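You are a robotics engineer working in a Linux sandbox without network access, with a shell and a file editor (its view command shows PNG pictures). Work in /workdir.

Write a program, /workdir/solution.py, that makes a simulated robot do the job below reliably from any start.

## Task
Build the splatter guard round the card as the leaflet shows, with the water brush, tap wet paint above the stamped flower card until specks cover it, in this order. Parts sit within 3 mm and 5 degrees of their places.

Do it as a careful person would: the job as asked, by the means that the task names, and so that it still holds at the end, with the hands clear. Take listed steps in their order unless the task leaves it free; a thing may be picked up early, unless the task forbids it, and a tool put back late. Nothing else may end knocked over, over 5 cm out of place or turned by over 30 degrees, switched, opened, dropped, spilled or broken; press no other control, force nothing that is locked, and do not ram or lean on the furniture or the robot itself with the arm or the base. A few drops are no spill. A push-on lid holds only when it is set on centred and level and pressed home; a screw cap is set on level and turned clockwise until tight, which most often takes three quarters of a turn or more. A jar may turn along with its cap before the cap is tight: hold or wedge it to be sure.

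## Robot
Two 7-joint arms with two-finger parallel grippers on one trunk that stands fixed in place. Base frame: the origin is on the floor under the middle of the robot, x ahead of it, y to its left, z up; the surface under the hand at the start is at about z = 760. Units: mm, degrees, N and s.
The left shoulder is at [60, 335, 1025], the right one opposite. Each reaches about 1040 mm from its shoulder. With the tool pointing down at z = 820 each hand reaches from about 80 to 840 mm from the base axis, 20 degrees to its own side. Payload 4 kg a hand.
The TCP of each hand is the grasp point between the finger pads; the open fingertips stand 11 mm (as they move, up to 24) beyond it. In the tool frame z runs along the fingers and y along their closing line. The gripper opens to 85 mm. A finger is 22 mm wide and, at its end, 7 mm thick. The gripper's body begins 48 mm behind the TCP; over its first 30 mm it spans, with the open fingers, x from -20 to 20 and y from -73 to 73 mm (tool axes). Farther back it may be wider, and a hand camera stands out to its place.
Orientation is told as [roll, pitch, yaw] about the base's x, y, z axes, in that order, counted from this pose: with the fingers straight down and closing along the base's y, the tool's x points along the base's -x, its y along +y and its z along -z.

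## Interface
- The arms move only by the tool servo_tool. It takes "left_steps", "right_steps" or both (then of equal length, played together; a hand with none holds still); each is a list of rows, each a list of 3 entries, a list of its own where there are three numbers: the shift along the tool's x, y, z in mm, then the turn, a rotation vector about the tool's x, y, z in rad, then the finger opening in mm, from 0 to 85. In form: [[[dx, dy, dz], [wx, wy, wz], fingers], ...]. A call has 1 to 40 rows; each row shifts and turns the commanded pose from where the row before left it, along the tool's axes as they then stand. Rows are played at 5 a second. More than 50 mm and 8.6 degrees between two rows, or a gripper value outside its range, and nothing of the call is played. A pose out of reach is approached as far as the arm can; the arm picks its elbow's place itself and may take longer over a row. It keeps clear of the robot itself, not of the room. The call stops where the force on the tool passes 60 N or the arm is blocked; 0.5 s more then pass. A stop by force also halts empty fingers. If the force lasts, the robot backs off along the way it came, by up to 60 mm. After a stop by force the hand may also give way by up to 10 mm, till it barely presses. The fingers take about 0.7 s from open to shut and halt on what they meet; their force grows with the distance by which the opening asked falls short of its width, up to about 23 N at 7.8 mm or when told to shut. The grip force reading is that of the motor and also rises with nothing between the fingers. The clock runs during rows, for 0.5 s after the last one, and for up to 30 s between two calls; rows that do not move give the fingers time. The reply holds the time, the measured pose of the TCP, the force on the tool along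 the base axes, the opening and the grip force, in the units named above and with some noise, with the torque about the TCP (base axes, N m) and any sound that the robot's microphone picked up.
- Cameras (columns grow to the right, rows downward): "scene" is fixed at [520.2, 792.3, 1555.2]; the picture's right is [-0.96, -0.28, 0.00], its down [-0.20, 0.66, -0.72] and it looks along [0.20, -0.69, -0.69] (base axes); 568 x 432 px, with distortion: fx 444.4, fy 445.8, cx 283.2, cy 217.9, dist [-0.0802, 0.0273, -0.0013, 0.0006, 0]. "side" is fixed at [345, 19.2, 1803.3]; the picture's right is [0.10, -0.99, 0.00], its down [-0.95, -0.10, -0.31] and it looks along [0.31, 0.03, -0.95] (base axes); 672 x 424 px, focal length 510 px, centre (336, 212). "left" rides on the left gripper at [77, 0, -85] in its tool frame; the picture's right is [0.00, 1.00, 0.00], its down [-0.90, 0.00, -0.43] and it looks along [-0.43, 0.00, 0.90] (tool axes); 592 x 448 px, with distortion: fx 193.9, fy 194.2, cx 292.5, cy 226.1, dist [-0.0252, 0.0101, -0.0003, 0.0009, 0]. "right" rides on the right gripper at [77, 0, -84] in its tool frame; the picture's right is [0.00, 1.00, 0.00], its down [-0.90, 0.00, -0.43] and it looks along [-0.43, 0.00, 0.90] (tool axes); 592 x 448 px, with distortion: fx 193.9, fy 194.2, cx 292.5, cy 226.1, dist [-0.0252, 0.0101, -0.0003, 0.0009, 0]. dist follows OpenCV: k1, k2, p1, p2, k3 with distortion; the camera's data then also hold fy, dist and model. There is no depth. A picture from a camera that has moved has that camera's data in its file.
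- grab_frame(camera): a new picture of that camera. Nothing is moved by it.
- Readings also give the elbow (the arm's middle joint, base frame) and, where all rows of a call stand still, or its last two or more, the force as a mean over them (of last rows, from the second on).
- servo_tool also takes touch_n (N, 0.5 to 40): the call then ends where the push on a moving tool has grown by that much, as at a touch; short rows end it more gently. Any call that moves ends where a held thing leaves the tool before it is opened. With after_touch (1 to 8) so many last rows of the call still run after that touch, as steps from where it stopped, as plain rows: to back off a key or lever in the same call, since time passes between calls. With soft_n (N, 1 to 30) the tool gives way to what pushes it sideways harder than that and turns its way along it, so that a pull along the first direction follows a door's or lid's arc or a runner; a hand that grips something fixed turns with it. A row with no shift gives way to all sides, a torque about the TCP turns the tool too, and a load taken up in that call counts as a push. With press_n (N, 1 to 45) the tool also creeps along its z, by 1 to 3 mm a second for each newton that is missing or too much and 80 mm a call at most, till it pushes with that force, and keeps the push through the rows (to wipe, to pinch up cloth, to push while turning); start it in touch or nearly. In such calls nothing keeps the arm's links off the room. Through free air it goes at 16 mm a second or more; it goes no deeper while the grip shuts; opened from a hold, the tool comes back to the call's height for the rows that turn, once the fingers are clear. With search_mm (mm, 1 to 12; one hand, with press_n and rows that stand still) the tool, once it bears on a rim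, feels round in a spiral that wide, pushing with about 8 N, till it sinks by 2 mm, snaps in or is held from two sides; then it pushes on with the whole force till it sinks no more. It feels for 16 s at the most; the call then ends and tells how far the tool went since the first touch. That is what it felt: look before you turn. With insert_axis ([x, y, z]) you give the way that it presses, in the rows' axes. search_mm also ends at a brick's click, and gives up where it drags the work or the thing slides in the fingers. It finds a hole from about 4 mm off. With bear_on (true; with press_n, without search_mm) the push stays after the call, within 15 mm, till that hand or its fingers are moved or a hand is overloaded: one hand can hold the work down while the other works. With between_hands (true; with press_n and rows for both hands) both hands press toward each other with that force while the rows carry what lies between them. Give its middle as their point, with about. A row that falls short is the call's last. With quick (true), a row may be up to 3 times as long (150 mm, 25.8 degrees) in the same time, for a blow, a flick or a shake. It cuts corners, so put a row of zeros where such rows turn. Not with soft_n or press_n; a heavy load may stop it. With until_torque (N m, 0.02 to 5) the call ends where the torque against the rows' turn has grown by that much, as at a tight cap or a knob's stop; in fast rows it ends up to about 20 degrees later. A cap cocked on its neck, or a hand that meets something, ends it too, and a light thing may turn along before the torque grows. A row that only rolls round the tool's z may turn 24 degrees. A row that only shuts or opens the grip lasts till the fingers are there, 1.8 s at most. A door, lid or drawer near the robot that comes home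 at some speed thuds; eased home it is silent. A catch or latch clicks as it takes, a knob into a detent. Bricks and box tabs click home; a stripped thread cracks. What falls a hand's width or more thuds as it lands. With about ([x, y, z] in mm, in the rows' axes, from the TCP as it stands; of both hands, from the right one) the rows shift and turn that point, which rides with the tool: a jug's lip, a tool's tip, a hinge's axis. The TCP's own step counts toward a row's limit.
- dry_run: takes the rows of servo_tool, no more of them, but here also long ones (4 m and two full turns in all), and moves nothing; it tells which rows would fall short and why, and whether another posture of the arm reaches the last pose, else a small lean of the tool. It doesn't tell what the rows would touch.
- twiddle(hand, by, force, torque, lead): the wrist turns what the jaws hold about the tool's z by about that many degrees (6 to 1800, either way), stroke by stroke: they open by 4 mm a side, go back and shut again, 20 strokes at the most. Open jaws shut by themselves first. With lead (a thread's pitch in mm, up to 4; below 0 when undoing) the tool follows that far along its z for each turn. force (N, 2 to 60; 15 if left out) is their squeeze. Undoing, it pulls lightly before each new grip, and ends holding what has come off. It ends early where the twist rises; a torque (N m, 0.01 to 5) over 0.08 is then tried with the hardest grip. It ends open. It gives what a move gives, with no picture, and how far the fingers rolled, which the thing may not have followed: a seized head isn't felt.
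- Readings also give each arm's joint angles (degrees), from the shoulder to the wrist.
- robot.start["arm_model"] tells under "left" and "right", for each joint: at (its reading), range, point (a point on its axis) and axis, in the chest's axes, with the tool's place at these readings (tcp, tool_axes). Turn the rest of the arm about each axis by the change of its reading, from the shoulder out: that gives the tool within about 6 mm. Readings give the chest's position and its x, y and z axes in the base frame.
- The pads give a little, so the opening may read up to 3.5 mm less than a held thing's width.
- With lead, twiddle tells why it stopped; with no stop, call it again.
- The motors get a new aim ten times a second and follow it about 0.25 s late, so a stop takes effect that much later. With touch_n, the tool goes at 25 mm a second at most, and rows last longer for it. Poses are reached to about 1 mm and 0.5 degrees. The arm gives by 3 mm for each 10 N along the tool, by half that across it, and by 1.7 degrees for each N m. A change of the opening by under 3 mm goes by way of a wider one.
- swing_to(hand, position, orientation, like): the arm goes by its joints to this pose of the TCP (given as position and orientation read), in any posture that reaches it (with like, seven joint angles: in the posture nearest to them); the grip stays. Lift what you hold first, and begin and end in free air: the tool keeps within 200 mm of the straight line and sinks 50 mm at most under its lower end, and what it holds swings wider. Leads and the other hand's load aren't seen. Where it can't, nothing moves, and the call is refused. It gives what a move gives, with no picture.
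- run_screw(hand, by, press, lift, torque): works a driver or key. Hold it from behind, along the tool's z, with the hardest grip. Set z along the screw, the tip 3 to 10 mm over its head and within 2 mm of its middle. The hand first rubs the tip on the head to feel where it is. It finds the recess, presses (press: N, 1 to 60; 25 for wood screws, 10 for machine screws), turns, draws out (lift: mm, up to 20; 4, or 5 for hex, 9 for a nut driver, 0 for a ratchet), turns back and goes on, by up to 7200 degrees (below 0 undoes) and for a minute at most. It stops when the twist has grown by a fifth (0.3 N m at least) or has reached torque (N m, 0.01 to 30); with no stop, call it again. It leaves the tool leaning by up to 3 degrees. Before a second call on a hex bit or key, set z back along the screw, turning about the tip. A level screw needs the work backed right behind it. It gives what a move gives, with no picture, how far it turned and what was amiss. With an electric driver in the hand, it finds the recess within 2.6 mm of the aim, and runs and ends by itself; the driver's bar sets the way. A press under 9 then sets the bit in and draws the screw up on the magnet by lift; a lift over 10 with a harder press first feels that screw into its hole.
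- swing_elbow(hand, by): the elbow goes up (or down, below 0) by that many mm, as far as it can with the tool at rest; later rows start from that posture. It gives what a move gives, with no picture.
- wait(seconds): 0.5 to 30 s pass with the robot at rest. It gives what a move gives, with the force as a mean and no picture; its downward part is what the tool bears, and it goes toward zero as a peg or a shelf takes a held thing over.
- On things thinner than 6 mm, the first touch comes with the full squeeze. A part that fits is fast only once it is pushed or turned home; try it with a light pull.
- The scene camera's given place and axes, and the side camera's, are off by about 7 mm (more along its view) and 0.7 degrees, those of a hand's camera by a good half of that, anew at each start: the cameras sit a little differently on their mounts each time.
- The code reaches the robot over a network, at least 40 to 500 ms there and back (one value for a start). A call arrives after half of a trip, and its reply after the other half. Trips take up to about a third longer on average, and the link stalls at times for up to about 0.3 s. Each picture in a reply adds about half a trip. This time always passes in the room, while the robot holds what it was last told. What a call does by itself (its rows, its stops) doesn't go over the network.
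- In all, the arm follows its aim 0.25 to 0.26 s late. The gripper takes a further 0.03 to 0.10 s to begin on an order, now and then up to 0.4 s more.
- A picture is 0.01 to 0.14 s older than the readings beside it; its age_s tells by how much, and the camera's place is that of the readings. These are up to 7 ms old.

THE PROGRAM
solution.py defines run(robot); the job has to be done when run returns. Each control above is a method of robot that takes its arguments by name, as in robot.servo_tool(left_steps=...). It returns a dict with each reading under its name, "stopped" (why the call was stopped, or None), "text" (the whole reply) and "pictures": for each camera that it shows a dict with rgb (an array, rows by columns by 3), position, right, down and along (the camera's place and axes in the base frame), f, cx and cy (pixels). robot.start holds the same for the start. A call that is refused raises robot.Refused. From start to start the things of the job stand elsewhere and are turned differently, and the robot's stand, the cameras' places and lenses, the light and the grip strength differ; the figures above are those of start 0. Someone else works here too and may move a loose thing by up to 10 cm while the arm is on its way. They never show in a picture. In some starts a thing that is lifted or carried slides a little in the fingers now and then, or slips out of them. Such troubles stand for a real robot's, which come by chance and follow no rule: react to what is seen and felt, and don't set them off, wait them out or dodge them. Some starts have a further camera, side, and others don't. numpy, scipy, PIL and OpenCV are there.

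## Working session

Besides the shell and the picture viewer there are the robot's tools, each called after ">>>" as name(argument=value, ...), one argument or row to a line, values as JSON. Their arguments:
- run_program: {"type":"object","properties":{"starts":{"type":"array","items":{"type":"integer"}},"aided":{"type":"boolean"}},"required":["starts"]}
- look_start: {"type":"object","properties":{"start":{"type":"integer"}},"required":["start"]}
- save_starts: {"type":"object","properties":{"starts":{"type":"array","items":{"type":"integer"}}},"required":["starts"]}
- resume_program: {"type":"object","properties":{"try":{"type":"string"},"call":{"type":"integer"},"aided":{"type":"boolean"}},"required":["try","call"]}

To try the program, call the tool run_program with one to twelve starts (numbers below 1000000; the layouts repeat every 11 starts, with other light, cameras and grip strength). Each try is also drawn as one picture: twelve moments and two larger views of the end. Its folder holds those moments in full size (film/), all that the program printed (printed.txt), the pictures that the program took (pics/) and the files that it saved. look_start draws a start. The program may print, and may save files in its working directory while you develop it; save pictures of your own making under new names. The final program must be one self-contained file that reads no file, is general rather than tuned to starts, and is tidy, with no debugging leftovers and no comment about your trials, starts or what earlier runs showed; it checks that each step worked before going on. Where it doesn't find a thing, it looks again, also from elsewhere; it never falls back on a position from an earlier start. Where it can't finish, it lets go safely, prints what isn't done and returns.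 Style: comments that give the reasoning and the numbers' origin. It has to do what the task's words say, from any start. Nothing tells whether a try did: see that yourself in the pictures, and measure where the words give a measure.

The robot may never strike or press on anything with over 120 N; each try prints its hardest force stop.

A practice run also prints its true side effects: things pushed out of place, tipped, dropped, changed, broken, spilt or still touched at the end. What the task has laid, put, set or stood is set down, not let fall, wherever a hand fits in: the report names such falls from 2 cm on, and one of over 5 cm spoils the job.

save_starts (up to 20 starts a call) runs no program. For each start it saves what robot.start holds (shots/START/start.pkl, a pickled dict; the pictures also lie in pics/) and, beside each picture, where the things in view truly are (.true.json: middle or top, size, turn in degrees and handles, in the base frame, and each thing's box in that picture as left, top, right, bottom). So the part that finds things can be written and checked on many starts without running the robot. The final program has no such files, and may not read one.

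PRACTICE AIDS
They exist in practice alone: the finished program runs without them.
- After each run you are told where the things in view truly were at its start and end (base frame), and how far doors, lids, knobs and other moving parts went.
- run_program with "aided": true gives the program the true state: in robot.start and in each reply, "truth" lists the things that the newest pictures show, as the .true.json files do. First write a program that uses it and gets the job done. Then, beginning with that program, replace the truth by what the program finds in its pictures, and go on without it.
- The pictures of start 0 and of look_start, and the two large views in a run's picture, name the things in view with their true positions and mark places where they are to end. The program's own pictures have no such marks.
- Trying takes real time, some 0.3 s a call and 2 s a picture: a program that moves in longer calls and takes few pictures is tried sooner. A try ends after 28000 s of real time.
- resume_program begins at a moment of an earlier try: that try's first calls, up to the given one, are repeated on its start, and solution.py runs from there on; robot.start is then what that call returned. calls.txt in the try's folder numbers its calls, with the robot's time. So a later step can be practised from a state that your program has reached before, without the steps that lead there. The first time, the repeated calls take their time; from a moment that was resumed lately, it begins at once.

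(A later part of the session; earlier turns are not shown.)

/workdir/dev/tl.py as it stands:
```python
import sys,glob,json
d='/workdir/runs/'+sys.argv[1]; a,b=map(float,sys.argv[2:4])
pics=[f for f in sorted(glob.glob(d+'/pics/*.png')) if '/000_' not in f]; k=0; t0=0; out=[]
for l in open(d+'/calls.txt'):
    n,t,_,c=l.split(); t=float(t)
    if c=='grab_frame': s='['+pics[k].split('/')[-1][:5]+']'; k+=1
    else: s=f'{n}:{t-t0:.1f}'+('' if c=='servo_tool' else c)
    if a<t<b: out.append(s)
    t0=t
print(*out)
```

```bash
cd /workdir && python3 dev/tl.py 102_start318 780 1300; cat dev/vp.py; cat src/80_paint.py
```

```text
383:4.8 [428_r] [429_l] 386:1.6 387:2.8 388:1.2 389:1.2 390:1.1 391:2.0 392:1.2 393:1.5 394:2.8 395:4.2 396:3.2 [442_l] [443_r] 399:1.5 400:2.6 401:1.0 402:1.4 403:1.4 404:1.2 405:1.7 [451_l] 407:1.8 408:3.1 409:4.9 [455_l] 411:3.5 [458_l] 413:3.4 [460_l] 415:3.5 [462_l] [463_l] 418:7.7 419:6.2 420:3.1 421:1.4 422:1.1 [469_r] 424:3.7 425:2.4 426:1.2 427:1.2 428:1.1 429:1.4 430:2.4 431:1.2 [478_r] 433:1.4 434:1.2 435:1.0 436:1.6 437:1.6 438:1.5 439:2.0 440:1.8 441:2.0 442:2.6 443:3.2 [491_r] [492_l] 446:5.6 447:4.4 448:3.1 449:1.6 450:1.2 [498_r] 452:2.5 453:1.1 454:4.3 455:10.3swing_to 456:5.4 [505_l] 458:3.7 [507_l] 460:3.6 [509_l] 462:3.7 [511_l] 464:6.3 465:4.2 [514_l] [515_r] 468:5.6 469:3.3 [518_l] 471:1.3 472:2.6 473:1.5 474:3.9 [523_l] [524_r] 477:2.2 478:1.4 479:1.2 480:1.2 481:2.5 [531_l] [532_r] 484:3.3 [534_l] [535_r] 487:5.8 488:3.3 [538_l] 490:1.3 491:2.6 492:1.1 493:1.2 494:1.2 495:1.2 496:4.0 [546_l] [547_r] 499:1.9 500:2.6 [550_l] [551_r] 503:3.3 [553_l] [554_r] 506:3.6 507:4.3 [557_r] 509:1.4 510:2.6 511:1.0 512:2.1 513:1.8 514:6.4 515:4.2 [566_l] [567_r] 518:1.6 519:2.6 520:1.2 521:1.2 522:1.1 523:1.0 524:1.6 525:2.1 526:1.2 527:1.6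 [578_l] 529:9.1 530:6.6 531:4.1 532:3.2 533:1.6 534:1.2 [586_r] 536:2.3 537:1.2 538:1.3 539:2.1 540:1.4 [592_r] 542:1.3 543:0.9 544:2.3 545:1.2 546:2.0 547:2.2 548:3.6 549:2.2 550:1.4 551:1.2 552:1.1 553:1.2 554:1.4 555:1.6 556:1.2 [608_r] 558:1.2 559:1.0 560:1.4 561:2.3 562:1.1 563:1.8 564:2.4 565:2.4 566:3.8 [618_r] 568:2.8 569:3.8 [622_r] 571:3.6 [624_r] 573:3.0 574:0.9swing_elbow 575:0.8 576:3.5 577:9.2swing_to 578:4.0 [631_r] 580:3.6 [633_r] 582:2.4 [635_r] 584:3.9 [637_r] 586:3.6 [639_r] 588:3.6 [641_r] 590:2.9 [643_r] 592:3.6 [645_r] 594:3.7 [647_r] 596:3.6 [649_r] 598:4.5 599:3.8 [653_l] 601:3.4 [655_l] 603:3.5 [657_l] 605:3.5 [659_l] 607:5.1 [661_r] 609:3.6 [663_r] 611:3.7 [665_r] 613:3.7 [667_r] 615:2.3 [669_l] 617:3.4 [671_l] 619:3.5 [673_l] 621:3.5 [675_l] 623:2.8 [677_r] 625:3.6 [679_r] 627:3.7 [681_r] 629:3.7 [683_r] 631:2.1 [685_l] 633:3.4 [688_l] 635:3.5 [690_l] 637:3.5 [692_l] 639:4.0 640:8.4 [695_l] 642:1.9 643:2.6 644:2.6
import sys,cv2,glob,numpy as np
ims=[]
for a in sys.argv[1:]:
    if '_' in a: d=a; continue
    f=glob.glob(f'/workdir/runs/{d}/pics/{int(a):03d}_*.png')[0]
    im=cv2.resize(cv2.imread(f),(592,448)); cv2.putText(im,f.split('/')[-1],(5,20),0,.7,(0,255,255),2); ims.append(im)
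n=2 if len(ims) in(2,4) else 3
while len(ims)%n and len(ims)>1: ims.append(ims[0]*0)
cv2.imwrite('/workdir/view/a.png',np.vstack([np.hstack(ims[i:i+n]) for i in range(0,len(ims),n)]))


# ---------------------------------------------------------------- spattering the card

# The knocks work the brush down across the pads, so it starts 3 above their middle.
PEN = jaws(tips_at((0, 0, -3), X, 13), X, -Y)
ASIDE = (-40, 125)      # from the card's middle: where a drop from the brush does no harm
TIP = 107.0         # the tuft's end in the brush's frame
# The arms follow rows at 5 a second by about two thirds, so 82 mm each way knock
# the brush's head smartly on one open finger and on the other, 36 from the middle.
STROKE = 82 * np.array([0.5, -1, 1, -1, 1, -1, 1, -1, 1, -0.4, 0, 0, 0])
KNOCK, CLAMP = 69, 58       # where along the brush the right hand taps its head, and where it holds it
# The card is judged in 6 by 3 cells, each 34 by 26.
CELLS = plane_grid(34 * np.arange(-2.5, 3), 26 * np.arange(-1, 2), 0)[..., :2]
ENOUGH, ENOUGH_EACH = 160, 3
MOST_LOADS = 14     # twice what that takes as a rule


def on_brush(T):
    return Grasp(T, 13, 29, 0, T, True)


def fork(x):
    """The right hand round the brush's head, one finger above it and one below."""
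    return jaws((x, 0, 0), Y, -Z) @ shift(z=4)


def nozzle_shift(B, picture):
    """How far the brush stands out beyond pose B, by where its black nozzle ends in the tuft; nan if not seen."""
    xs = np.arange(-25, 25, 0.5)
    # The nozzle is only 4 thick, so five lines side by side are searched for 11 mm of black, then 5 of pink or white.
    lines = plane_grid(93.5 + xs, np.arange(-2, 3), 0)[:, :, None, [0, 2, 1]] + np.outer(np.arange(-11.5, 6), X)
    pink = sample(picture.map("log"), picture.project(apply(B, lines))) @ [2, -1, 0]
    nozzle, tuft = pink[..., :11].max(2), pink[..., -5:].min(2)
    best = np.unravel_index((tuft - 1.5 * nozzle - 0.01 * np.abs(xs)[:, None]).argmax(), tuft.shape)
    log("  nozzle", xs[best[0]], tuft[best] - nozzle[best])
    return xs[best[0]] if tuft[best] - nozzle[best] > 0.5 else np.nan


def spray(aim):
    """The specks to expect in each cell from one round of taps: some 25, in a slanting cloud 21 short of the tip."""
    return 6 * np.exp(-0.5 * (((CELLS - aim - (-21, 0)) @ turn(Z, -36)[:2, :2] / (33, 18)) ** 2).sum(-1))


class Painter(Builder):
    """The left hand holds the brush like a pen and taps its head between the open fingers of the right."""

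    def __init__(self, robot):
        super().__init__(robot)
        self.specks = np.zeros(CELLS.shape[:2])
        self.loads = 0
        self.dry = True
        self.dip_depth = 0.0

    def card_frame(self):
        return level(*self.card.T[:2, 3], MAT + 0.4, heading(self.rail.T[:3, 0]))

    def dab(self, x, height):
        """The left hand's pose with the tuft over the pink paint: steep enough for the well, with the wrist bent."""
        tip = apply(self.palette.T, (x - 11, 27, 0))
        return level(*tip[:2], MAT + height, -35) @ turn(Y, 65) @ shift(-TIP) @ inv(self.brush.T)

    def load_brush(self):
        """Rub the wet tuft in the paint, whose top is about 6 above the mat."""
        self.confirm(self.palette, [self.look("left")])
        rub = [self.dab(x, 5 - self.dip_depth) for x in (-2.5, 2.5) * 6]
        self.move("left", self.dab(0, 27), HOLD, *rub, self.dab(0, 50), step=10)
        self.loads += 1

    def hands_at(self, B, at=KNOCK, stroke=0.0):
        """Both hands' poses for the brush at B, with the fork that much lower than the brush's head."""
        poses = {"left": B @ inv(self.brush.T), "right": B @ fork(at)}
        # Shaken hard at full stretch, the right arm sinks; there the left one does more of the stroke.
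        share = 0.5 - 0.25 * ramp(np.linalg.norm(poses["right"][:3, 3] - SHOULDER["right"]), 820, 970)
        for hand, way in (("left", (1 - share) * stroke * B[:3, 2]), ("right", -share * stroke * B[:3, 2])):
            # Each arm swings from its shoulder, as a nearly straight wrist can't keep up.
            T, arm = poses[hand], poses[hand][:3, 3] - SHOULDER[hand]
            swung = Rotation.from_rotvec(np.cross(arm, way) / (arm @ arm)).as_matrix()
            poses[hand] = pose(T[:3, 3] + way, swung @ T[:3, :3])
        return poses

    def tapping_pose(self, aim):
        """The brush with its tip over the aim, as low as the guard lets the hands swing.

        Its heading suits both wrists; pitch and roll lean the stroke 20 degrees
        toward the back panel, so that paint flung upward stays within the guard.
        """
        points = self.obstacles("left", other_hand=False)
        for height in range(130, 230, 5):
            B = self.card_frame() @ level(*aim, height, -55) @ turn(Y, 11) @ turn(X, -16) @ shift(-TIP)
            sweep = (self.hands_at(B, stroke=s) for s in STROKE.max() * np.linspace(0.85, -0.85, 7))
            if all(min(self.room(T["right"], 85, points), self.room(T["left"], 13, points, self.brush, 0)) > 18
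                   for T in sweep):
                break
        log("  tap pose", aim, height)
        return B

    def into_fork(self, B):
        goals = self.hands_at(B)
        moves = [("right", goals["right"] @ shift(z=-90), 85), ("left", goals["left"])]
        leftward = goals["left"][1, 3] > self.aim["left"][1, 3]
        for move in moves[::-1] if leftward else moves:     # so that the arms don't cross
            self.travel(*move)
        self.move("right", goals["right"], *REST)

    def out_of_fork(self):
        """The right hand draws back, and the left one takes the brush over the palette."""
        self.move("right", self.aim["right"] @ shift(z=-90), 0)
        self.travel("left", self.dab(0, 60))

    def move_both(self, poses, **options):
        """Returns how far from their last poses the hands end."""
        stopped = self.go_both({hand: [T[hand] for T in poses] + REST for hand in OTHER}, **options)
        self.check_holds()
        off = max(max(apart(poses[-1][hand], self.measured(hand))) for hand in OTHER)
        if stopped or off > 16:
            raise Trouble(f"the hands were held up: {stopped or 'out of reach'}")
        return off

    def carry_to(self, B, at=KNOCK):
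        """Both hands together, in equal short steps so that the head stays between the fingers."""
        for _ in range(3):
            back = (self.where(self.brush) - B)[:3, 3]
            shares = np.linspace(1, 0, int(np.linalg.norm(back) // 25) + 2)[1:]
            if self.move_both([self.hands_at(shift(*share * back) @ B, at) for share in shares]) < 6:
                return
            for hand in OTHER:
                self.resync(hand)
        raise Trouble("the hands do not reach")

    def regrip(self, squeeze=False):
        """The right hand holds the head, which sets the brush straight, while the left grips it anew."""
        self.carry_to(self.tapping_pose(ASIDE), CLAMP)
        self.grip("right", self.brush, on_brush(fork(CLAMP)))
        self.brush.T = self.brush.T @ shift(np.nan_to_num(nozzle_shift(self.where(self.brush), self.look("right"))))
        log("  held", true_brush(self))
        self.move("left", self.where(self.brush) @ PEN, *REST, step=5)
        if squeeze:     # the full grip on the barrel wets the tuft
            self.move("left", 0, *REST, 20.5)
            self.dry = False
        self.grip("left", self.brush, on_brush(PEN))
        self.move("right", 85, *REST)

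    def tap(self, aim):
        B = self.tapping_pose(aim)
        self.into_fork(B)
        self.carry_to(B)
        # If the brush has slid, a knock on its soft barrel would pump a blot onto the card.
        if not abs(nozzle_shift(self.where(self.brush), self.look("right"))) < 6:
            self.regrip()
            self.carry_to(B)
        log("  before", true_brush(self), self.last["left_finger_force"])
        self.move_both([self.hands_at(B, stroke=s) for s in STROKE], quick=True, step=149, swing=25)
        for hand in OTHER:      # such long rows end up to 8 off
            self.resync(hand)
        log("  after", self.last["left_finger_force"], self.look("right") and true_brush(self))

    def count_specks(self):
        """The specks in each cell, from a close look through the guard's open end."""
        frame = self.card_frame()
        views = [frame @ tool((-112, 0, height), tilt, toward, toward)
                 for height in (40, 60, 90) for tilt, toward in ((30, 0), (35, 20), (40, 25), (40, 45))]
        T = self.standpoint("right", views, 0, 8)
        if T is None:
            raise Trouble("there is no view of the card")
        self.travel("right", T)
        picture = self.look("right")
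        self.confirm(self.card, [picture])
        frame = self.card_frame()
        grid = apply(frame, plane_grid(np.arange(-102, 102, 0.5), np.arange(-39, 39, 0.5), 0))
        at = picture.project(grid)
        plan = np.log(np.maximum(sample(picture.balanced(), at, cv2.INTER_CUBIC), 1) + 6)
        red, green, _ = cv2.split(cv2.GaussianBlur(plan, (0, 0), 0.8))
        # Pink wider than 4 mm is the flower or a blot. A speck is a small spot that lacks green but not red.
        pink = (red - green > np.median(red - green) + 0.1).astype(np.uint8)
        hidden = (cv2.morphologyEx(pink, cv2.MORPH_OPEN, np.ones((9, 9), np.uint8)) > 0) | ~picture.shows(at)
        for U, boxes in self.screens():
            screened = ray_hits(apply(inv(U), picture.place), apply(inv(U), grid.reshape(-1, 3)), boxes)
            hidden |= screened.reshape(hidden.shape)
        free = ~ndimage.maximum_filter(hidden, 13)
        depth = hollow(green, 13) - 0.8 * hollow(red, 13)
        peaks = free & (depth > 0.035) & (depth == ndimage.maximum_filter(depth, 5))
        counts, shares = (image.reshape(6, 68, 3, 52).sum((1, 3)) for image in (peaks, free / (68 * 52)))
        log_specks(self, picture, frame, grid[peaks], counts, shares)
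        # What the rod or the flower hides is taken to be like the card round it.
        density = ndimage.gaussian_filter(1.0 * counts, 0.6) / (ndimage.gaussian_filter(shares, 0.6) + 0.02)
        return counts + (1 - shares) * density

    def covered(self):
        return self.specks.sum() >= ENOUGH and self.specks.min() >= ENOUGH_EACH

    def spatter(self):
        """Load the brush and tap it where the card has fewest specks, round after round."""
        if self.checked < self.mishaps and not self.brush.hand:     # a falling brush may have hit the guard
            self.build()
        self.fetch(self.brush, lambda g: 0 if g.final and g.plain[2, 0] > 0 else np.inf)
        aims = [aim for aim in itertools.product(range(-70, 101, 10), range(-24, 25, 8))
                if np.linalg.norm(apply(self.card_frame(), (*aim, 150)) - SHOULDER["right"]) < 1005]
        while not self.covered() and self.loads < MOST_LOADS:
            log("===== load", self.loads, self.dry); save(self, "load")
            wetted = self.dry
            if self.dry:        # only then, as a tuft that is full of water drops blots
                self.into_fork(self.tapping_pose(ASIDE))
                self.regrip(squeeze=True)
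                self.out_of_fork()
            self.load_brush()
            self.tap(min(aims, key=lambda aim: np.exp(-(self.specks + spray(aim)) / 4).sum()))
            self.regrip()       # a round can work the brush 10 down the pads, and at 17 it would fall
            self.out_of_fork()
            before, self.specks = self.specks.sum(), self.count_specks()
            self.dry = self.specks.sum() < before + 8
            if wetted and self.dry:     # the tuft did not reach the paint
                self.dip_depth = min(self.dip_depth + 1.5, 4.5)

    def put_back(self, place):
        points = self.obstacles("right", self.brush, other_hand=False)

        def cost(grasp):        # held like a pen, it can't be laid flat
            return np.inf if grasp.final else self.fitness("right", place @ grasp.plain, grasp, points, 40)

        self.fetch(self.brush, cost, "right")
        self.set_down("right", place)
        self.confirm(self.brush, [self.look("right")])

    def paint(self):
        place = level(*self.brush.T[:3, 3], heading(self.brush.T[:3, 0]))
        self.persist(self.spatter)
        log("===== put back"); save(self, "put")
        self.persist(self.put_back, place)
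        if not self.covered():
            print("Not done in full: some of the card still has few specks.")
```

```bash
cd /workdir && cat src/60_bench.py
```

```text
# ---------------------------------------------------------------- handling things

SLIDE = 22      # how far a thing may slide in the fingers and still be held: the width of a pad
# Ways to a goal: straight there, or that far over its higher end and drawn back that far toward the robot.
DETOURS = [(None, 0), (0, 0), (30, 0), (60, 0), (30, 80), (100, 0), (100, 80), (60, 160), (150, 0), (150, 160)]


class Thing:
    """A shape at pose T: in the base frame, or in the tool frame of the hand that holds it."""

    def __init__(self, shape, T):
        self.shape, self.T = shape, T
        self.hand = self.grasp = None
        self.lost = False       # then T is only where it was last
        self.failures = 0


@functools.lru_cache(maxsize=None)
def hand_skin(opening):
    return skin(hand_boxes(opening, 2), 11.0)


def cheapest(costs, n):
    return sorted((c for c in costs if c[0] < 50), key=first)[:n]


def meeting(spot, clearance, left, right):
    """Cost and pose of a thing at which the two hands can both have their grasp on it."""
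    if any(gap(a.T @ shift(z=-back), hand_boxes(a.width + 16, 3), apply(b.T, hand_skin(b.width))) < clearance
           for back in (0, 35) for a, b in ((left, right), (right, left))):
        return np.inf, None
    # The hands point at each other across the robot's middle, and both a little ahead or down.
    own = jaws((0, 0, 0), left.T[:3, 2] + right.T[:3, 2] + 0.01 * left.T[:3, 0], right.T[:3, 2] - left.T[:3, 2])
    best = np.inf, None
    for pitch, roll, ahead in itertools.product((0, 30, 60), (-25, 0, 25), (0, 70)):
        H = shift(*spot) @ shift(ahead) @ turn(X, roll) @ jaws((0, 0, 0), slant(pitch), Y) @ inv(own)
        cost = strain("left", H @ left.T) + strain("right", H @ right.T) + ahead / 700
        cost += sum(10 * max((H @ g.T)[2, 2] + 0.2, 0) for g in (left, right))     # no hand from below
        best = min(best, (cost, H), key=first)
    return best


class Bench(Arms):
    """The arms among the things on the table."""

    def __init__(self, robot):
        super().__init__(robot)
        self.things = []
        self.home = self.board = None       # home: the rail's pose at the start
        self.light = 11.4       # 1.6 short of the brush's width gives about 5 N

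    def add(self, shape, T):
        self.things.append(Thing(shape, T))
        return self.things[-1]

    def where(self, thing):
        return self.measured(thing.hand) @ thing.T if thing.hand else thing.T

    def load(self, hand):
        return next((thing for thing in self.things if thing.hand == hand), None)

    def floor(self, place):
        """The height of the board, the mat or the table there. The mat reaches 304 and 234 from the rail's middle."""
        if self.board and np.abs(apply(inv(self.board.T), place)[:2]).max() < 115:
            return BOARD_TOP
        x, y, _ = apply(inv(self.home), place)
        return MAT if x > -304 and y > -234 else TABLE

    def screens(self, *but):
        """What may hide a thing from a camera."""
        return [(self.where(t), t.shape.cores) for t in self.things
                if t not in but and not t.lost and t.shape not in (LEAFLET, CARD)]

    # ------------------------------------------------------------ keeping clear

    def obstacles(self, hand, *but, other_hand=True):
        """Points on all that this hand could run into."""
        holders = (None, OTHER[hand]) if other_hand else (None,)
        clouds = [apply(self.where(t), t.shape.skin) for t in self.things
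                  if t not in but and not t.lost and t.shape is not CARD and t.hand in holders]
        if other_hand:
            clouds.append(apply(self.aim[OTHER[hand]], hand_skin(round(self.opening(OTHER[hand])))))
        return np.vstack(clouds)

    def room(self, T, opening, points, load=None, slide=SLIDE):
        """The least distance of a hand at T, and of its load, from the points and the table."""
        bodies = [(T, hand_boxes(round(opening)))]
        if load:        # as it hangs, and as it would after a slide down the pads
            bodies += [(T @ shift(-k * T[2, 0], 0, -k * T[2, 2]) @ load.T, load.shape.boxes) for k in (0, slide)]
        return min(min(gap(U, boxes, points), lowest(U, boxes) - self.floor(U[:3, 3])) for U, boxes in bodies)

    def route(self, hand, goal):
        """The lowest way to the goal that stays 15 clear of everything, or as clear as its ends are."""
        start, points, load = self.aim[hand], self.obstacles(hand), self.load(hand)
        opening = self.opening(hand) if load else self.order[hand]
        ends = [(T[:3, 3], self.room(T, opening, points, load)) for T in (start, goal)]
        best = -np.inf, None
        for up, back in DETOURS:
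            way = [goal]
            if up is not None:
                top, near = max(start[2, 3], goal[2, 3]) + up, max(start[0, 3], goal[0, 3]) - back
                way = [shift(min(near - T[0, 3], 0), 0, top - T[2, 3]) @ T for T in (start, goal)] + way
            spare = np.inf
            for T, _, _ in self.path(hand, way, 25, 8)[1:]:
                need = min([15] + [room - 1 + 0.1 * np.linalg.norm(T[:3, 3] - at) for at, room in ends])
                spare = min(spare, self.room(T, opening, points, load) - need, 3 - min(strain(hand, T), 10))
                if spare <= best[0]:
                    break
            best = max(best, (spare, way), key=first)
            if spare >= 0:
                break
        log("  tight route", hand, best[0]) if best[0] < 0 else None
        if best[0] < -12:
            raise Trouble(f"the {hand} hand has no clear way")
        return best[1]

    def move(self, hand, *way, **options):
        """A move that nothing should stop."""
        stopped = self.go(hand, *way, **options)
        self.check_holds()
        if stopped:
            raise Trouble(f"the {hand} hand was stopped: {stopped}")

    def check_holds(self):
        for hand in OTHER:
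            thing = self.load(hand)
            if thing and (self.opening(hand) < 1 or self.last[hand + "_finger_force"] < 1.2):
                # The call ends a few rows after the loss, so the thing fell farther back on the way.
                back = (self.came_from[hand] - self.measured(hand))[:2, 3]
                back = unit(back) * min(np.linalg.norm(back) / 2, 160)
                thing.T, thing.hand, thing.lost = shift(*back) @ self.where(thing), None, True
                self.go(hand, self.order[hand] + 6)
                raise Trouble(f"the {thing.shape.name} left the {hand} hand")

    def travel(self, hand, goal, opening=None):
        """The arm picks its own elbow, which can wander down to the table or run a joint to its end."""
        for remedy in (None, self.raise_elbow, self.park):
            if remedy:
                remedy(hand)
            try:
                way = self.route(hand, goal)
            except Trouble:     # the other hand may be what blocks it
                self.park(OTHER[hand])
                way = self.route(hand, goal)
            self.move(hand, *way, *([] if opening is None else [opening]), *REST)
            if max(apart(goal, self.measured(hand))) < 6:
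                if self.last[hand + "_elbow"][2] < TABLE + 280:
                    self.raise_elbow(hand)
                return
        raise Trouble(f"the {hand} arm does not reach")

    def standpoint(self, hand, poses, opening, clearance):
        """The first of the poses that is clear and easy for the arm, else the easiest clear one, else None."""
        points, load = self.obstacles(hand), self.load(hand)
        for T in sorted(poses, key=lambda T: max(strain(hand, T), 0.6)):
            if strain(hand, T) < 1.3 and self.room(T, opening, points, load) > clearance:
                return T
        return None

    def park(self, hand):
        """To free air on the hand's own side, where the arm can swing back to its usual posture."""
        side, twist = np.sign(SHOULDER[hand][1]), np.clip(self.twist[hand], -60, 60)
        spot = tool((450, 480 * side, 1000), 10, 0, twist)
        self.move(hand, *self.route(hand, spot), HOLD)
        if not self.untangle(hand):
            # A wrist that is the wrong way round rights itself if it is straightened and the elbow raised.
            self.move(hand, *self.route(hand, tool((550, 480 * side, 1000), 45, 15 * side, twist)), HOLD)
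            self.raise_elbow(hand, 400)
            self.move(hand, *self.route(hand, spot), HOLD)

    def make_way(self, hand):
        if self.aim[hand][1, 3] * np.sign(SHOULDER[hand][1]) < 400:
            self.park(hand)

    def settle(self, hand, goal, tolerance=0.7):
        """Each move ends a little off, so repeat it until the fingers stand evenly round the goal."""
        for _ in range(4):
            off = np.abs(apply(inv(goal), self.measured(hand)[:3, 3]))
            if off[1] < tolerance and off.max() < 2 * tolerance:
                break
            self.move(hand, goal, *REST)

    # ------------------------------------------------------------ choosing grasps

    def fitness(self, hand, T, grasp, points, lift):
        """The cost of standing at T with this grasp, coming in along the fingers and going up; inf if it can't."""
        if T[2, 2] > 0.05:
            return np.inf
        height = min(lowest(T, hand_boxes(w)) for w in (grasp.width, grasp.opening)) - self.floor(apply(T, 15 * Z))
        cost = max(strain(hand, T), strain(hand, shift(z=lift) @ T)) if height > 0.5 else np.inf
        if cost > 1.3:
            return np.inf
        boxes = hand_boxes(grasp.opening, 3)
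        room = min(gap(T @ shift(z=-back), boxes, points) for back in (0, 25, 55))
        return cost + max(8 - room, 0) / 5 + max(5 - height, 0) / 5 if room > 1 else np.inf

    def pick_cost(self, hand, thing, grasp, points):
        """Where other things stand close, the fingers go in less wide open."""
        best = np.inf, grasp
        for play, extra in ((7, 0.8), (11, 0.3), (16, 0)):
            grasp = grasp._replace(opening=min(grasp.width + play, 85))
            cost = self.fitness(hand, thing.T @ grasp.T, grasp, points, 60) + grasp.cost + extra
            if cost >= best[0]:
                break
            best = cost, grasp
        return best

    def meeting(self, thing, taker, grasp, held, clearance=6, height=880):
        """Things change hands low and near where they were picked up, but never over the guard."""
        spot = 500, np.clip(self.where(thing)[1, 3] - 20, -150, self.home[1, 3] - 170), height
        return meeting(spot, clearance, **{taker: grasp, OTHER[taker]: held})

    def offer(self, thing, taker, grasp):
        """Hold the thing out to the other hand."""
        held, points = thing.grasp._replace(T=inv(thing.T)), self.obstacles(taker, other_hand=False)
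        for height in range(860, 1000, 20):
            H = self.meeting(thing, taker, grasp, held, 2, height)[1]
            if H is None:
                raise Trouble(f"the {thing.shape.name} sits badly in the hand")
            if all(self.room(H @ g.T, g.opening, points, load) > 20 for g, load in ((held, thing), (grasp, None))):
                break
        self.make_way(taker)
        self.travel(thing.hand, H @ held.T)

    def plan(self, thing, ends, last):
        """The cheapest chain of (hand, grasp) that leaves the thing in the hand `last`.

        `ends` gives the cost of each grasp for what is to be done next. An arm near
        the end of a joint costs 1, a change of hands 1.5, and over 12 is not worth a try.
        """
        every, other = GRASPS[thing.shape], OTHER[last]
        starts = {hand: [] for hand in OTHER}
        if thing.hand:
            starts[thing.hand] = [(0.0, thing.grasp._replace(T=inv(thing.T), plain=inv(thing.T)))]
        else:
            points = self.obstacles(last, thing, other_hand=False)
            ground = min(self.floor(thing.T[:3, 3]), lowest(thing.T, thing.shape.boxes) + 1)
            points = points[points[:, 2] > ground + 0.5]
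            starts = {hand: cheapest([self.pick_cost(hand, thing, g, points) for g in every], 150) for hand in OTHER}
        plains = {id(g.plain): g for g in every + [g for _, g in starts[last] if thing.hand]}
        final = {key: ends(g) for key, g in plains.items()}
        finals = cheapest([(final[id(g.plain)] + g.cost, g) for g in every if not g.feel], 48)
        best = min([(cost + final[id(g.plain)], [g]) for cost, g in starts[last]] + [(12.0, [])], key=first)

        def hand_over(best, chains):
            longer = [(a + b + 1.5, [*chain, end]) for a, chain in chains for b, end in finals]
            for cost, chain in sorted(longer, key=first):
                if cost < best[0]:
                    best = min(best, (cost + self.meeting(thing, last, chain[-1], chain[-2])[0], chain), key=first)
            return best

        best = hand_over(best, [(cost, [g]) for cost, g in starts[other]])
        for cost, g in starts[last][:4] if best[0] > 6 else []:     # to the other hand and back
            chains = [(cost + 1.5 + m.cost + self.meeting(thing, other, m, g)[0], [g, m]) for m in every if not m.feel]
            best = hand_over(best, cheapest(chains, 8))
        if not best[1]:
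            if not thing.hand:
                self.drag_clear(thing)
            raise Trouble(f"no hand can get at the {thing.shape.name}")
        log("plan", thing.shape.name, best[0], [(brief(g.T), g.opening) for g in best[1]])
        chain = [g._replace(plain=g.T) for g in best[1][:-1]] + best[1][-1:]      # only the last grasp renames
        return list(zip((last, other, last)[-len(chain):], chain))[bool(thing.hand):]

    # ------------------------------------------------------------ measuring things again

    def confirm(self, thing, pictures):
        """Measure a thing that lies still, or learn that someone has moved it."""
        # Moved along its length, it would still fit by its long edges.
        length = thing.shape.boxes[:, 1, 0].max()
        moved = [thing.T @ shift(x) for x in 8 * np.arange(-length // 8, length // 8 + 1)]
        T, score = refit(thing.shape, thing.T, moved, pictures, (2, 2, 0.2, 0.1, 0.1, 2), self.screens(thing))
        if score < 0.73 * thing.shape.proof:
            thing.lost = True
            raise Trouble(f"the {thing.shape.name} is not where it was")
        thing.T = T

    def inspect(self, thing, pictures):
        """Measure a held thing: it can slide over the pads and pivot between them."""
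        hand = self.measured(thing.hand)
        # Held by two edges, it can also rock; the pads' faces keep anything else square.
        rocks = thing.grasp.width > 50 or thing.grasp.width == 26
        freedom = (1, 0.1, 1, 1 if rocks else 0.1, 1, 0.1)
        # Rival poses, in steps of 7 mm and 7 degrees: first the likely ones, then all.
        likely = [(x, 0, z, 0, a, 0) for x, z, a in itertools.product((-1, 0, 1), repeat=3)]
        likely += [(*(-k * unit(hand[2, :3] * (1, 0, 1))), 0, 0, 0) for k in (2, 3, 4)]
        likely += [(0, 0, 0, k, 0, 0) for k in (-3, -2, -1, 1, 2, 3) if rocks]
        for steps in (likely, itertools.product(range(-2, 3), [0], range(-2, 4), [0], range(-4, 5), [0])):
            slid = [hand @ shift(z=12) @ nudge(7 * np.array(step)) @ shift(z=-12) @ thing.T for step in steps]
            T, score = refit(thing.shape, self.where(thing), slid, pictures, freedom, self.screens(thing), hand[:3, :3])
            if score > (0.35 if thing.shape is BRUSH else 0.58):    # the brush's clear barrel shows few edges
                break
        if score < 0.3:
            raise Trouble(f"the {thing.shape.name} can't be made out in the {thing.hand} hand")
        # The fingers hide most of a post, so it is known better from where it stood.
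        if thing.shape is not POST or max(apart(T, self.where(thing))) > 1.2:
            thing.T = inv(hand) @ T

    # ------------------------------------------------------------ taking hold and letting go

    def pinch(self, hand):
        """Hold the brush with about 5.5 N: much more pumps water from its barrel, less lets it creep out.

        The left hand sets this by feel. The right one holds the stiff head, which is 1 mm thinner.
        """
        # The opening goes in steps of 0.3, each worth up to 4 N, so ever more is let pass on the light side.
        for slack in (1.2, 1.3, 1.6, 2, 3):
            order = self.light - (hand == "right")
            self.go(hand, order + 4.6, order, *REST)    # from 3 mm or less, the fingers would chatter at full force
            excess = self.last[hand + "_finger_force"] - 5.5
            log("  pinch", hand, self.light, excess + 5.5, self.opening(hand))
            if -slack < excess < 1 or excess < -4.3 or hand == "right":
                break
            self.light = float(np.clip(self.light + excess / 5, 10.3, 11.8))
        return excess > -4.3

    def grip(self, hand, thing, grasp):
        """Close the fingers, which stand round the thing, and open those of the hand that had it."""
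        giver, T = thing.hand, self.where(thing) @ grasp.T
        self.settle(hand, T)
        if grasp.feel:      # nearly shut first, as the fingertips swing down while they close
            self.move(hand, grasp.width + 6)
            self.touch(hand, 9 * T[:3, 2], 2)
        stood = self.measured(hand)
        if thing.shape is BRUSH:
            self.move(hand, 20.5)     # by steps, as the pads' impact also pumps
            held = self.pinch(hand)
        else:
            self.go(hand, 0, 0)
            held = max(grasp.width - 4.5, 1) < self.opening(hand) < grasp.width + (6 if giver else 3.5)
        if not held:
            thing.lost = giver is None
            raise Trouble(f"the fingers missed the {thing.shape.name}")
        # The pads centre and square the thing; along them it stays as it stood.
        thing.T = nudge(as_nudge(inv(stood) @ T) * [1, 0, 1, 0, 1, 0]) @ inv(grasp.plain)
        thing.hand, thing.grasp = hand, grasp
        if giver:
            self.go(giver, min(self.opening(giver) + 16, 85), HOLD)     # a thing that settles may be told as lost
            self.check_holds()

    def take(self, hand, thing, grasp):
        """Come in along the fingers and grip a thing that lies still or is held out by the other hand."""
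        giver = thing.hand
        expected = self.where(thing)
        self.travel(hand, expected @ grasp.T @ shift(z=-55), grasp.opening)
        if not giver and self.wrist_bend(hand) < 0:     # it has come down the wrong way round
            self.park(hand)
            self.travel(hand, expected @ grasp.T @ shift(z=-55))
        if giver:
            self.inspect(thing, [self.look(hand), self.look(giver)])
        else:
            self.confirm(thing, [self.look(hand)])
        if max(apart(expected, self.where(thing))) > 8:
            raise Trouble(f"the {thing.shape.name} has shifted, so the grasp is to be chosen anew")
        T = self.where(thing) @ grasp.T
        self.move(hand, T @ shift(z=-40), step=12)
        if self.go(hand, T, *REST, step=5, touch_n=8) and apart(T, self.measured(hand))[0] > 3:
            thing.lost = giver is None
            raise Trouble(f"the fingers met something on their way to the {thing.shape.name}")
        self.grip(hand, thing, grasp)
        if giver:
            self.move(giver, self.aim[giver] @ shift(z=-70), step=15)

    def lift(self, hand):
        """Straight up, until the load is out of any slot or groove even if it slides."""
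        thing, points = self.load(hand), self.obstacles(hand, other_hand=False)
        free = (up for up in range(20, 80, 10) if gap(shift(z=up) @ self.where(thing), thing.shape.boxes, points) > 4)
        self.move(hand, shift(z=next(free, 80) + SLIDE) @ self.aim[hand], step=8)

    def fetch(self, thing, ends, last="left", lift=True):
        """Get the thing into the hand `last`, by way of the other one if need be."""
        for hand in OTHER:
            if self.wrist_bend(hand) < -25:      # a wrist bent upward may come down the wrong way round
                self.park(hand)
        for hand, grasp in self.plan(thing, ends, last):
            if thing.hand:
                self.offer(thing, hand, grasp)
                self.take(hand, thing, grasp)
            else:
                self.make_way(OTHER[hand])
                self.take(hand, thing, grasp)
                if lift or hand != last:
                    self.lift(hand)

    def release(self, hand):
        thing = self.load(hand)
        thing.T, thing.hand = self.where(thing), None
        self.move(hand, min(thing.grasp.width + 16, 85), HOLD, self.aim[hand] @ shift(z=-50), *REST, step=12)

    def set_down(self, hand, T):
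        """Lower the load from above the pose T until the table takes it, and let go."""
        thing = self.load(hand)
        self.travel(hand, shift(z=SLIDE + 15) @ T @ inv(thing.T))
        with contextlib.suppress(Trouble):
            self.inspect(thing, [self.look(hand)])
        self.move(hand, shift(z=10) @ T @ inv(thing.T), HOLD, step=8)
        self.touch(hand, (0, 0, -12), 2.5)
        self.check_holds()
        self.release(hand)

    # ------------------------------------------------------------ after a mishap

    def back_off(self):
        """Get both hands into free air: an empty one back along its fingers, then a full one straight up."""
        for hand in sorted(OTHER, key=lambda hand: bool(self.load(hand))):
            self.resync(hand)
            with contextlib.suppress(Trouble):
                if self.room(self.aim[hand], self.opening(hand), self.obstacles(hand), self.load(hand)) > 25:
                    continue
                if self.load(hand):
                    self.lift(hand)
                else:
                    opening = min(max(self.order[hand], self.opening(hand) + 6), 85)
                    self.move(hand, opening, HOLD, self.aim[hand] @ shift(z=-55), step=12)

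    def drag(self, thing, motions, opening=0):
        """Press the fingertips on a thing and draw it along, by the first of the motions that a hand has room for."""
        own, points = apply(thing.T, thing.shape.skin), self.obstacles("left", thing, other_hand=False)
        tops = [p for p in own[::5] if own[np.linalg.norm((own - p)[:, :2], axis=1) < 14, 2].max() < p[2] + 5]
        length = thing.shape.skin[:, 0].max()
        spots = [min(tops, key=lambda p: np.linalg.norm(p - apply(thing.T, k * length * X) - 10 * Z))
                 for k in (0, -0.4, 0.4, -0.8, 0.8)]
        thing.lost = True
        for motion, spot, twist, hand in itertools.product(motions, spots, range(-90, 90, 15), OTHER):
            T = tool(spot + fingertip(opening) * Z, twist=wrap(heading(thing.T[:3, 0]) + twist, 180))
            way = [shift(z=50) @ T, T, shift(*(motion @ T - T)[:3, 3] / 2) @ T, motion @ T]
            if all(strain(hand, U) < 1.2 and gap(U, hand_boxes(opening, 3), points) > 3 for U in way):
                log("drag", thing.shape.name, hand, brief(T), brief(motion @ T))
                self.make_way(OTHER[hand])
                self.travel(hand, way[0], opening)
                self.move(hand, shift(z=12) @ T, HOLD, step=10)
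                if self.touch(hand, (0, 0, -18), 2):
                    self.go(hand, motion @ self.aim[hand], step=5, swing=3, press_n=3)      # under what slides the mat
                    self.resync(hand)
                self.move(hand, shift(z=60) @ self.aim[hand], step=10)
                return

    def drag_clear(self, thing):
        """Draw a thing that is hemmed in 70 mm along, where it runs into least and ends up most in the open."""
        points, boxes = self.obstacles("left", thing, other_hand=False), thing.shape.boxes
        points = points[(points[:, 2] > lowest(thing.T, boxes) + 2) & inside(thing.T, boxes, points, 110)]

        def cost(way):
            met = np.any([inside(shift(*(far * way)) @ thing.T, boxes, points) for far in np.arange(6, 70, 2.5)], 0)
            return 5 * met.sum() + inside(shift(*(70 * way)) @ thing.T, boxes, points, 35).sum()

        ways = sorted((bearing(heading(thing.T[:3, 0]) + a) for a in range(0, 360, 30)), key=cost)
        ways = [way for way in ways if thing.T[0, 3] + 70 * way[0] > 400]       # not toward the table's edge
        self.drag(thing, [shift(*(70 * way)) for way in ways[:5]])

    def put_aside(self, hand):
        """Set the load down as it hangs, on a free spot near the robot, to be found and taken anew."""
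        thing, points = self.load(hand), self.obstacles(hand, other_hand=False)
        self.make_way(OTHER[hand])
        poses = []
        for x, y, tilt, twist in itertools.product((430, 380, 500), range(-300, 301, 100), (0, 30, 60), (0, 90, -90)):
            T = tool((x, y, 0), tilt, twist, twist)
            T[2, 3] = self.floor(T[:3, 3]) - min(lowest(T @ thing.T, thing.shape.boxes), lowest(T, hand_boxes(0)) - 4)
            room = min(gap(T, hand_boxes(85), points), gap(T @ thing.T, thing.shape.boxes, points))
            poses.append((40 - room + 20 * strain(hand, T) + 0.5 * (T @ thing.T)[2, 3], T @ thing.T))
        self.set_down(hand, min(poses, key=first)[1])
        thing.lost = True

    def stand_clear(self):
        """End with both hands empty and away from the work."""
        if not self.things:     # they haven't come near the table yet
            return
        self.back_off()
        for hand in OTHER:
            with contextlib.suppress(Trouble, self.robot.Refused):
                if self.load(hand):
                    self.put_aside(hand)
                if self.room(self.aim[hand], self.opening(hand), self.obstacles(hand)) < 35:
                    self.park(hand)
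```

```bash
cd /workdir && python3 dev/vp.py 102_start318 514 518 523 531 534 538 546 550 553
```

```text
(no output)
```

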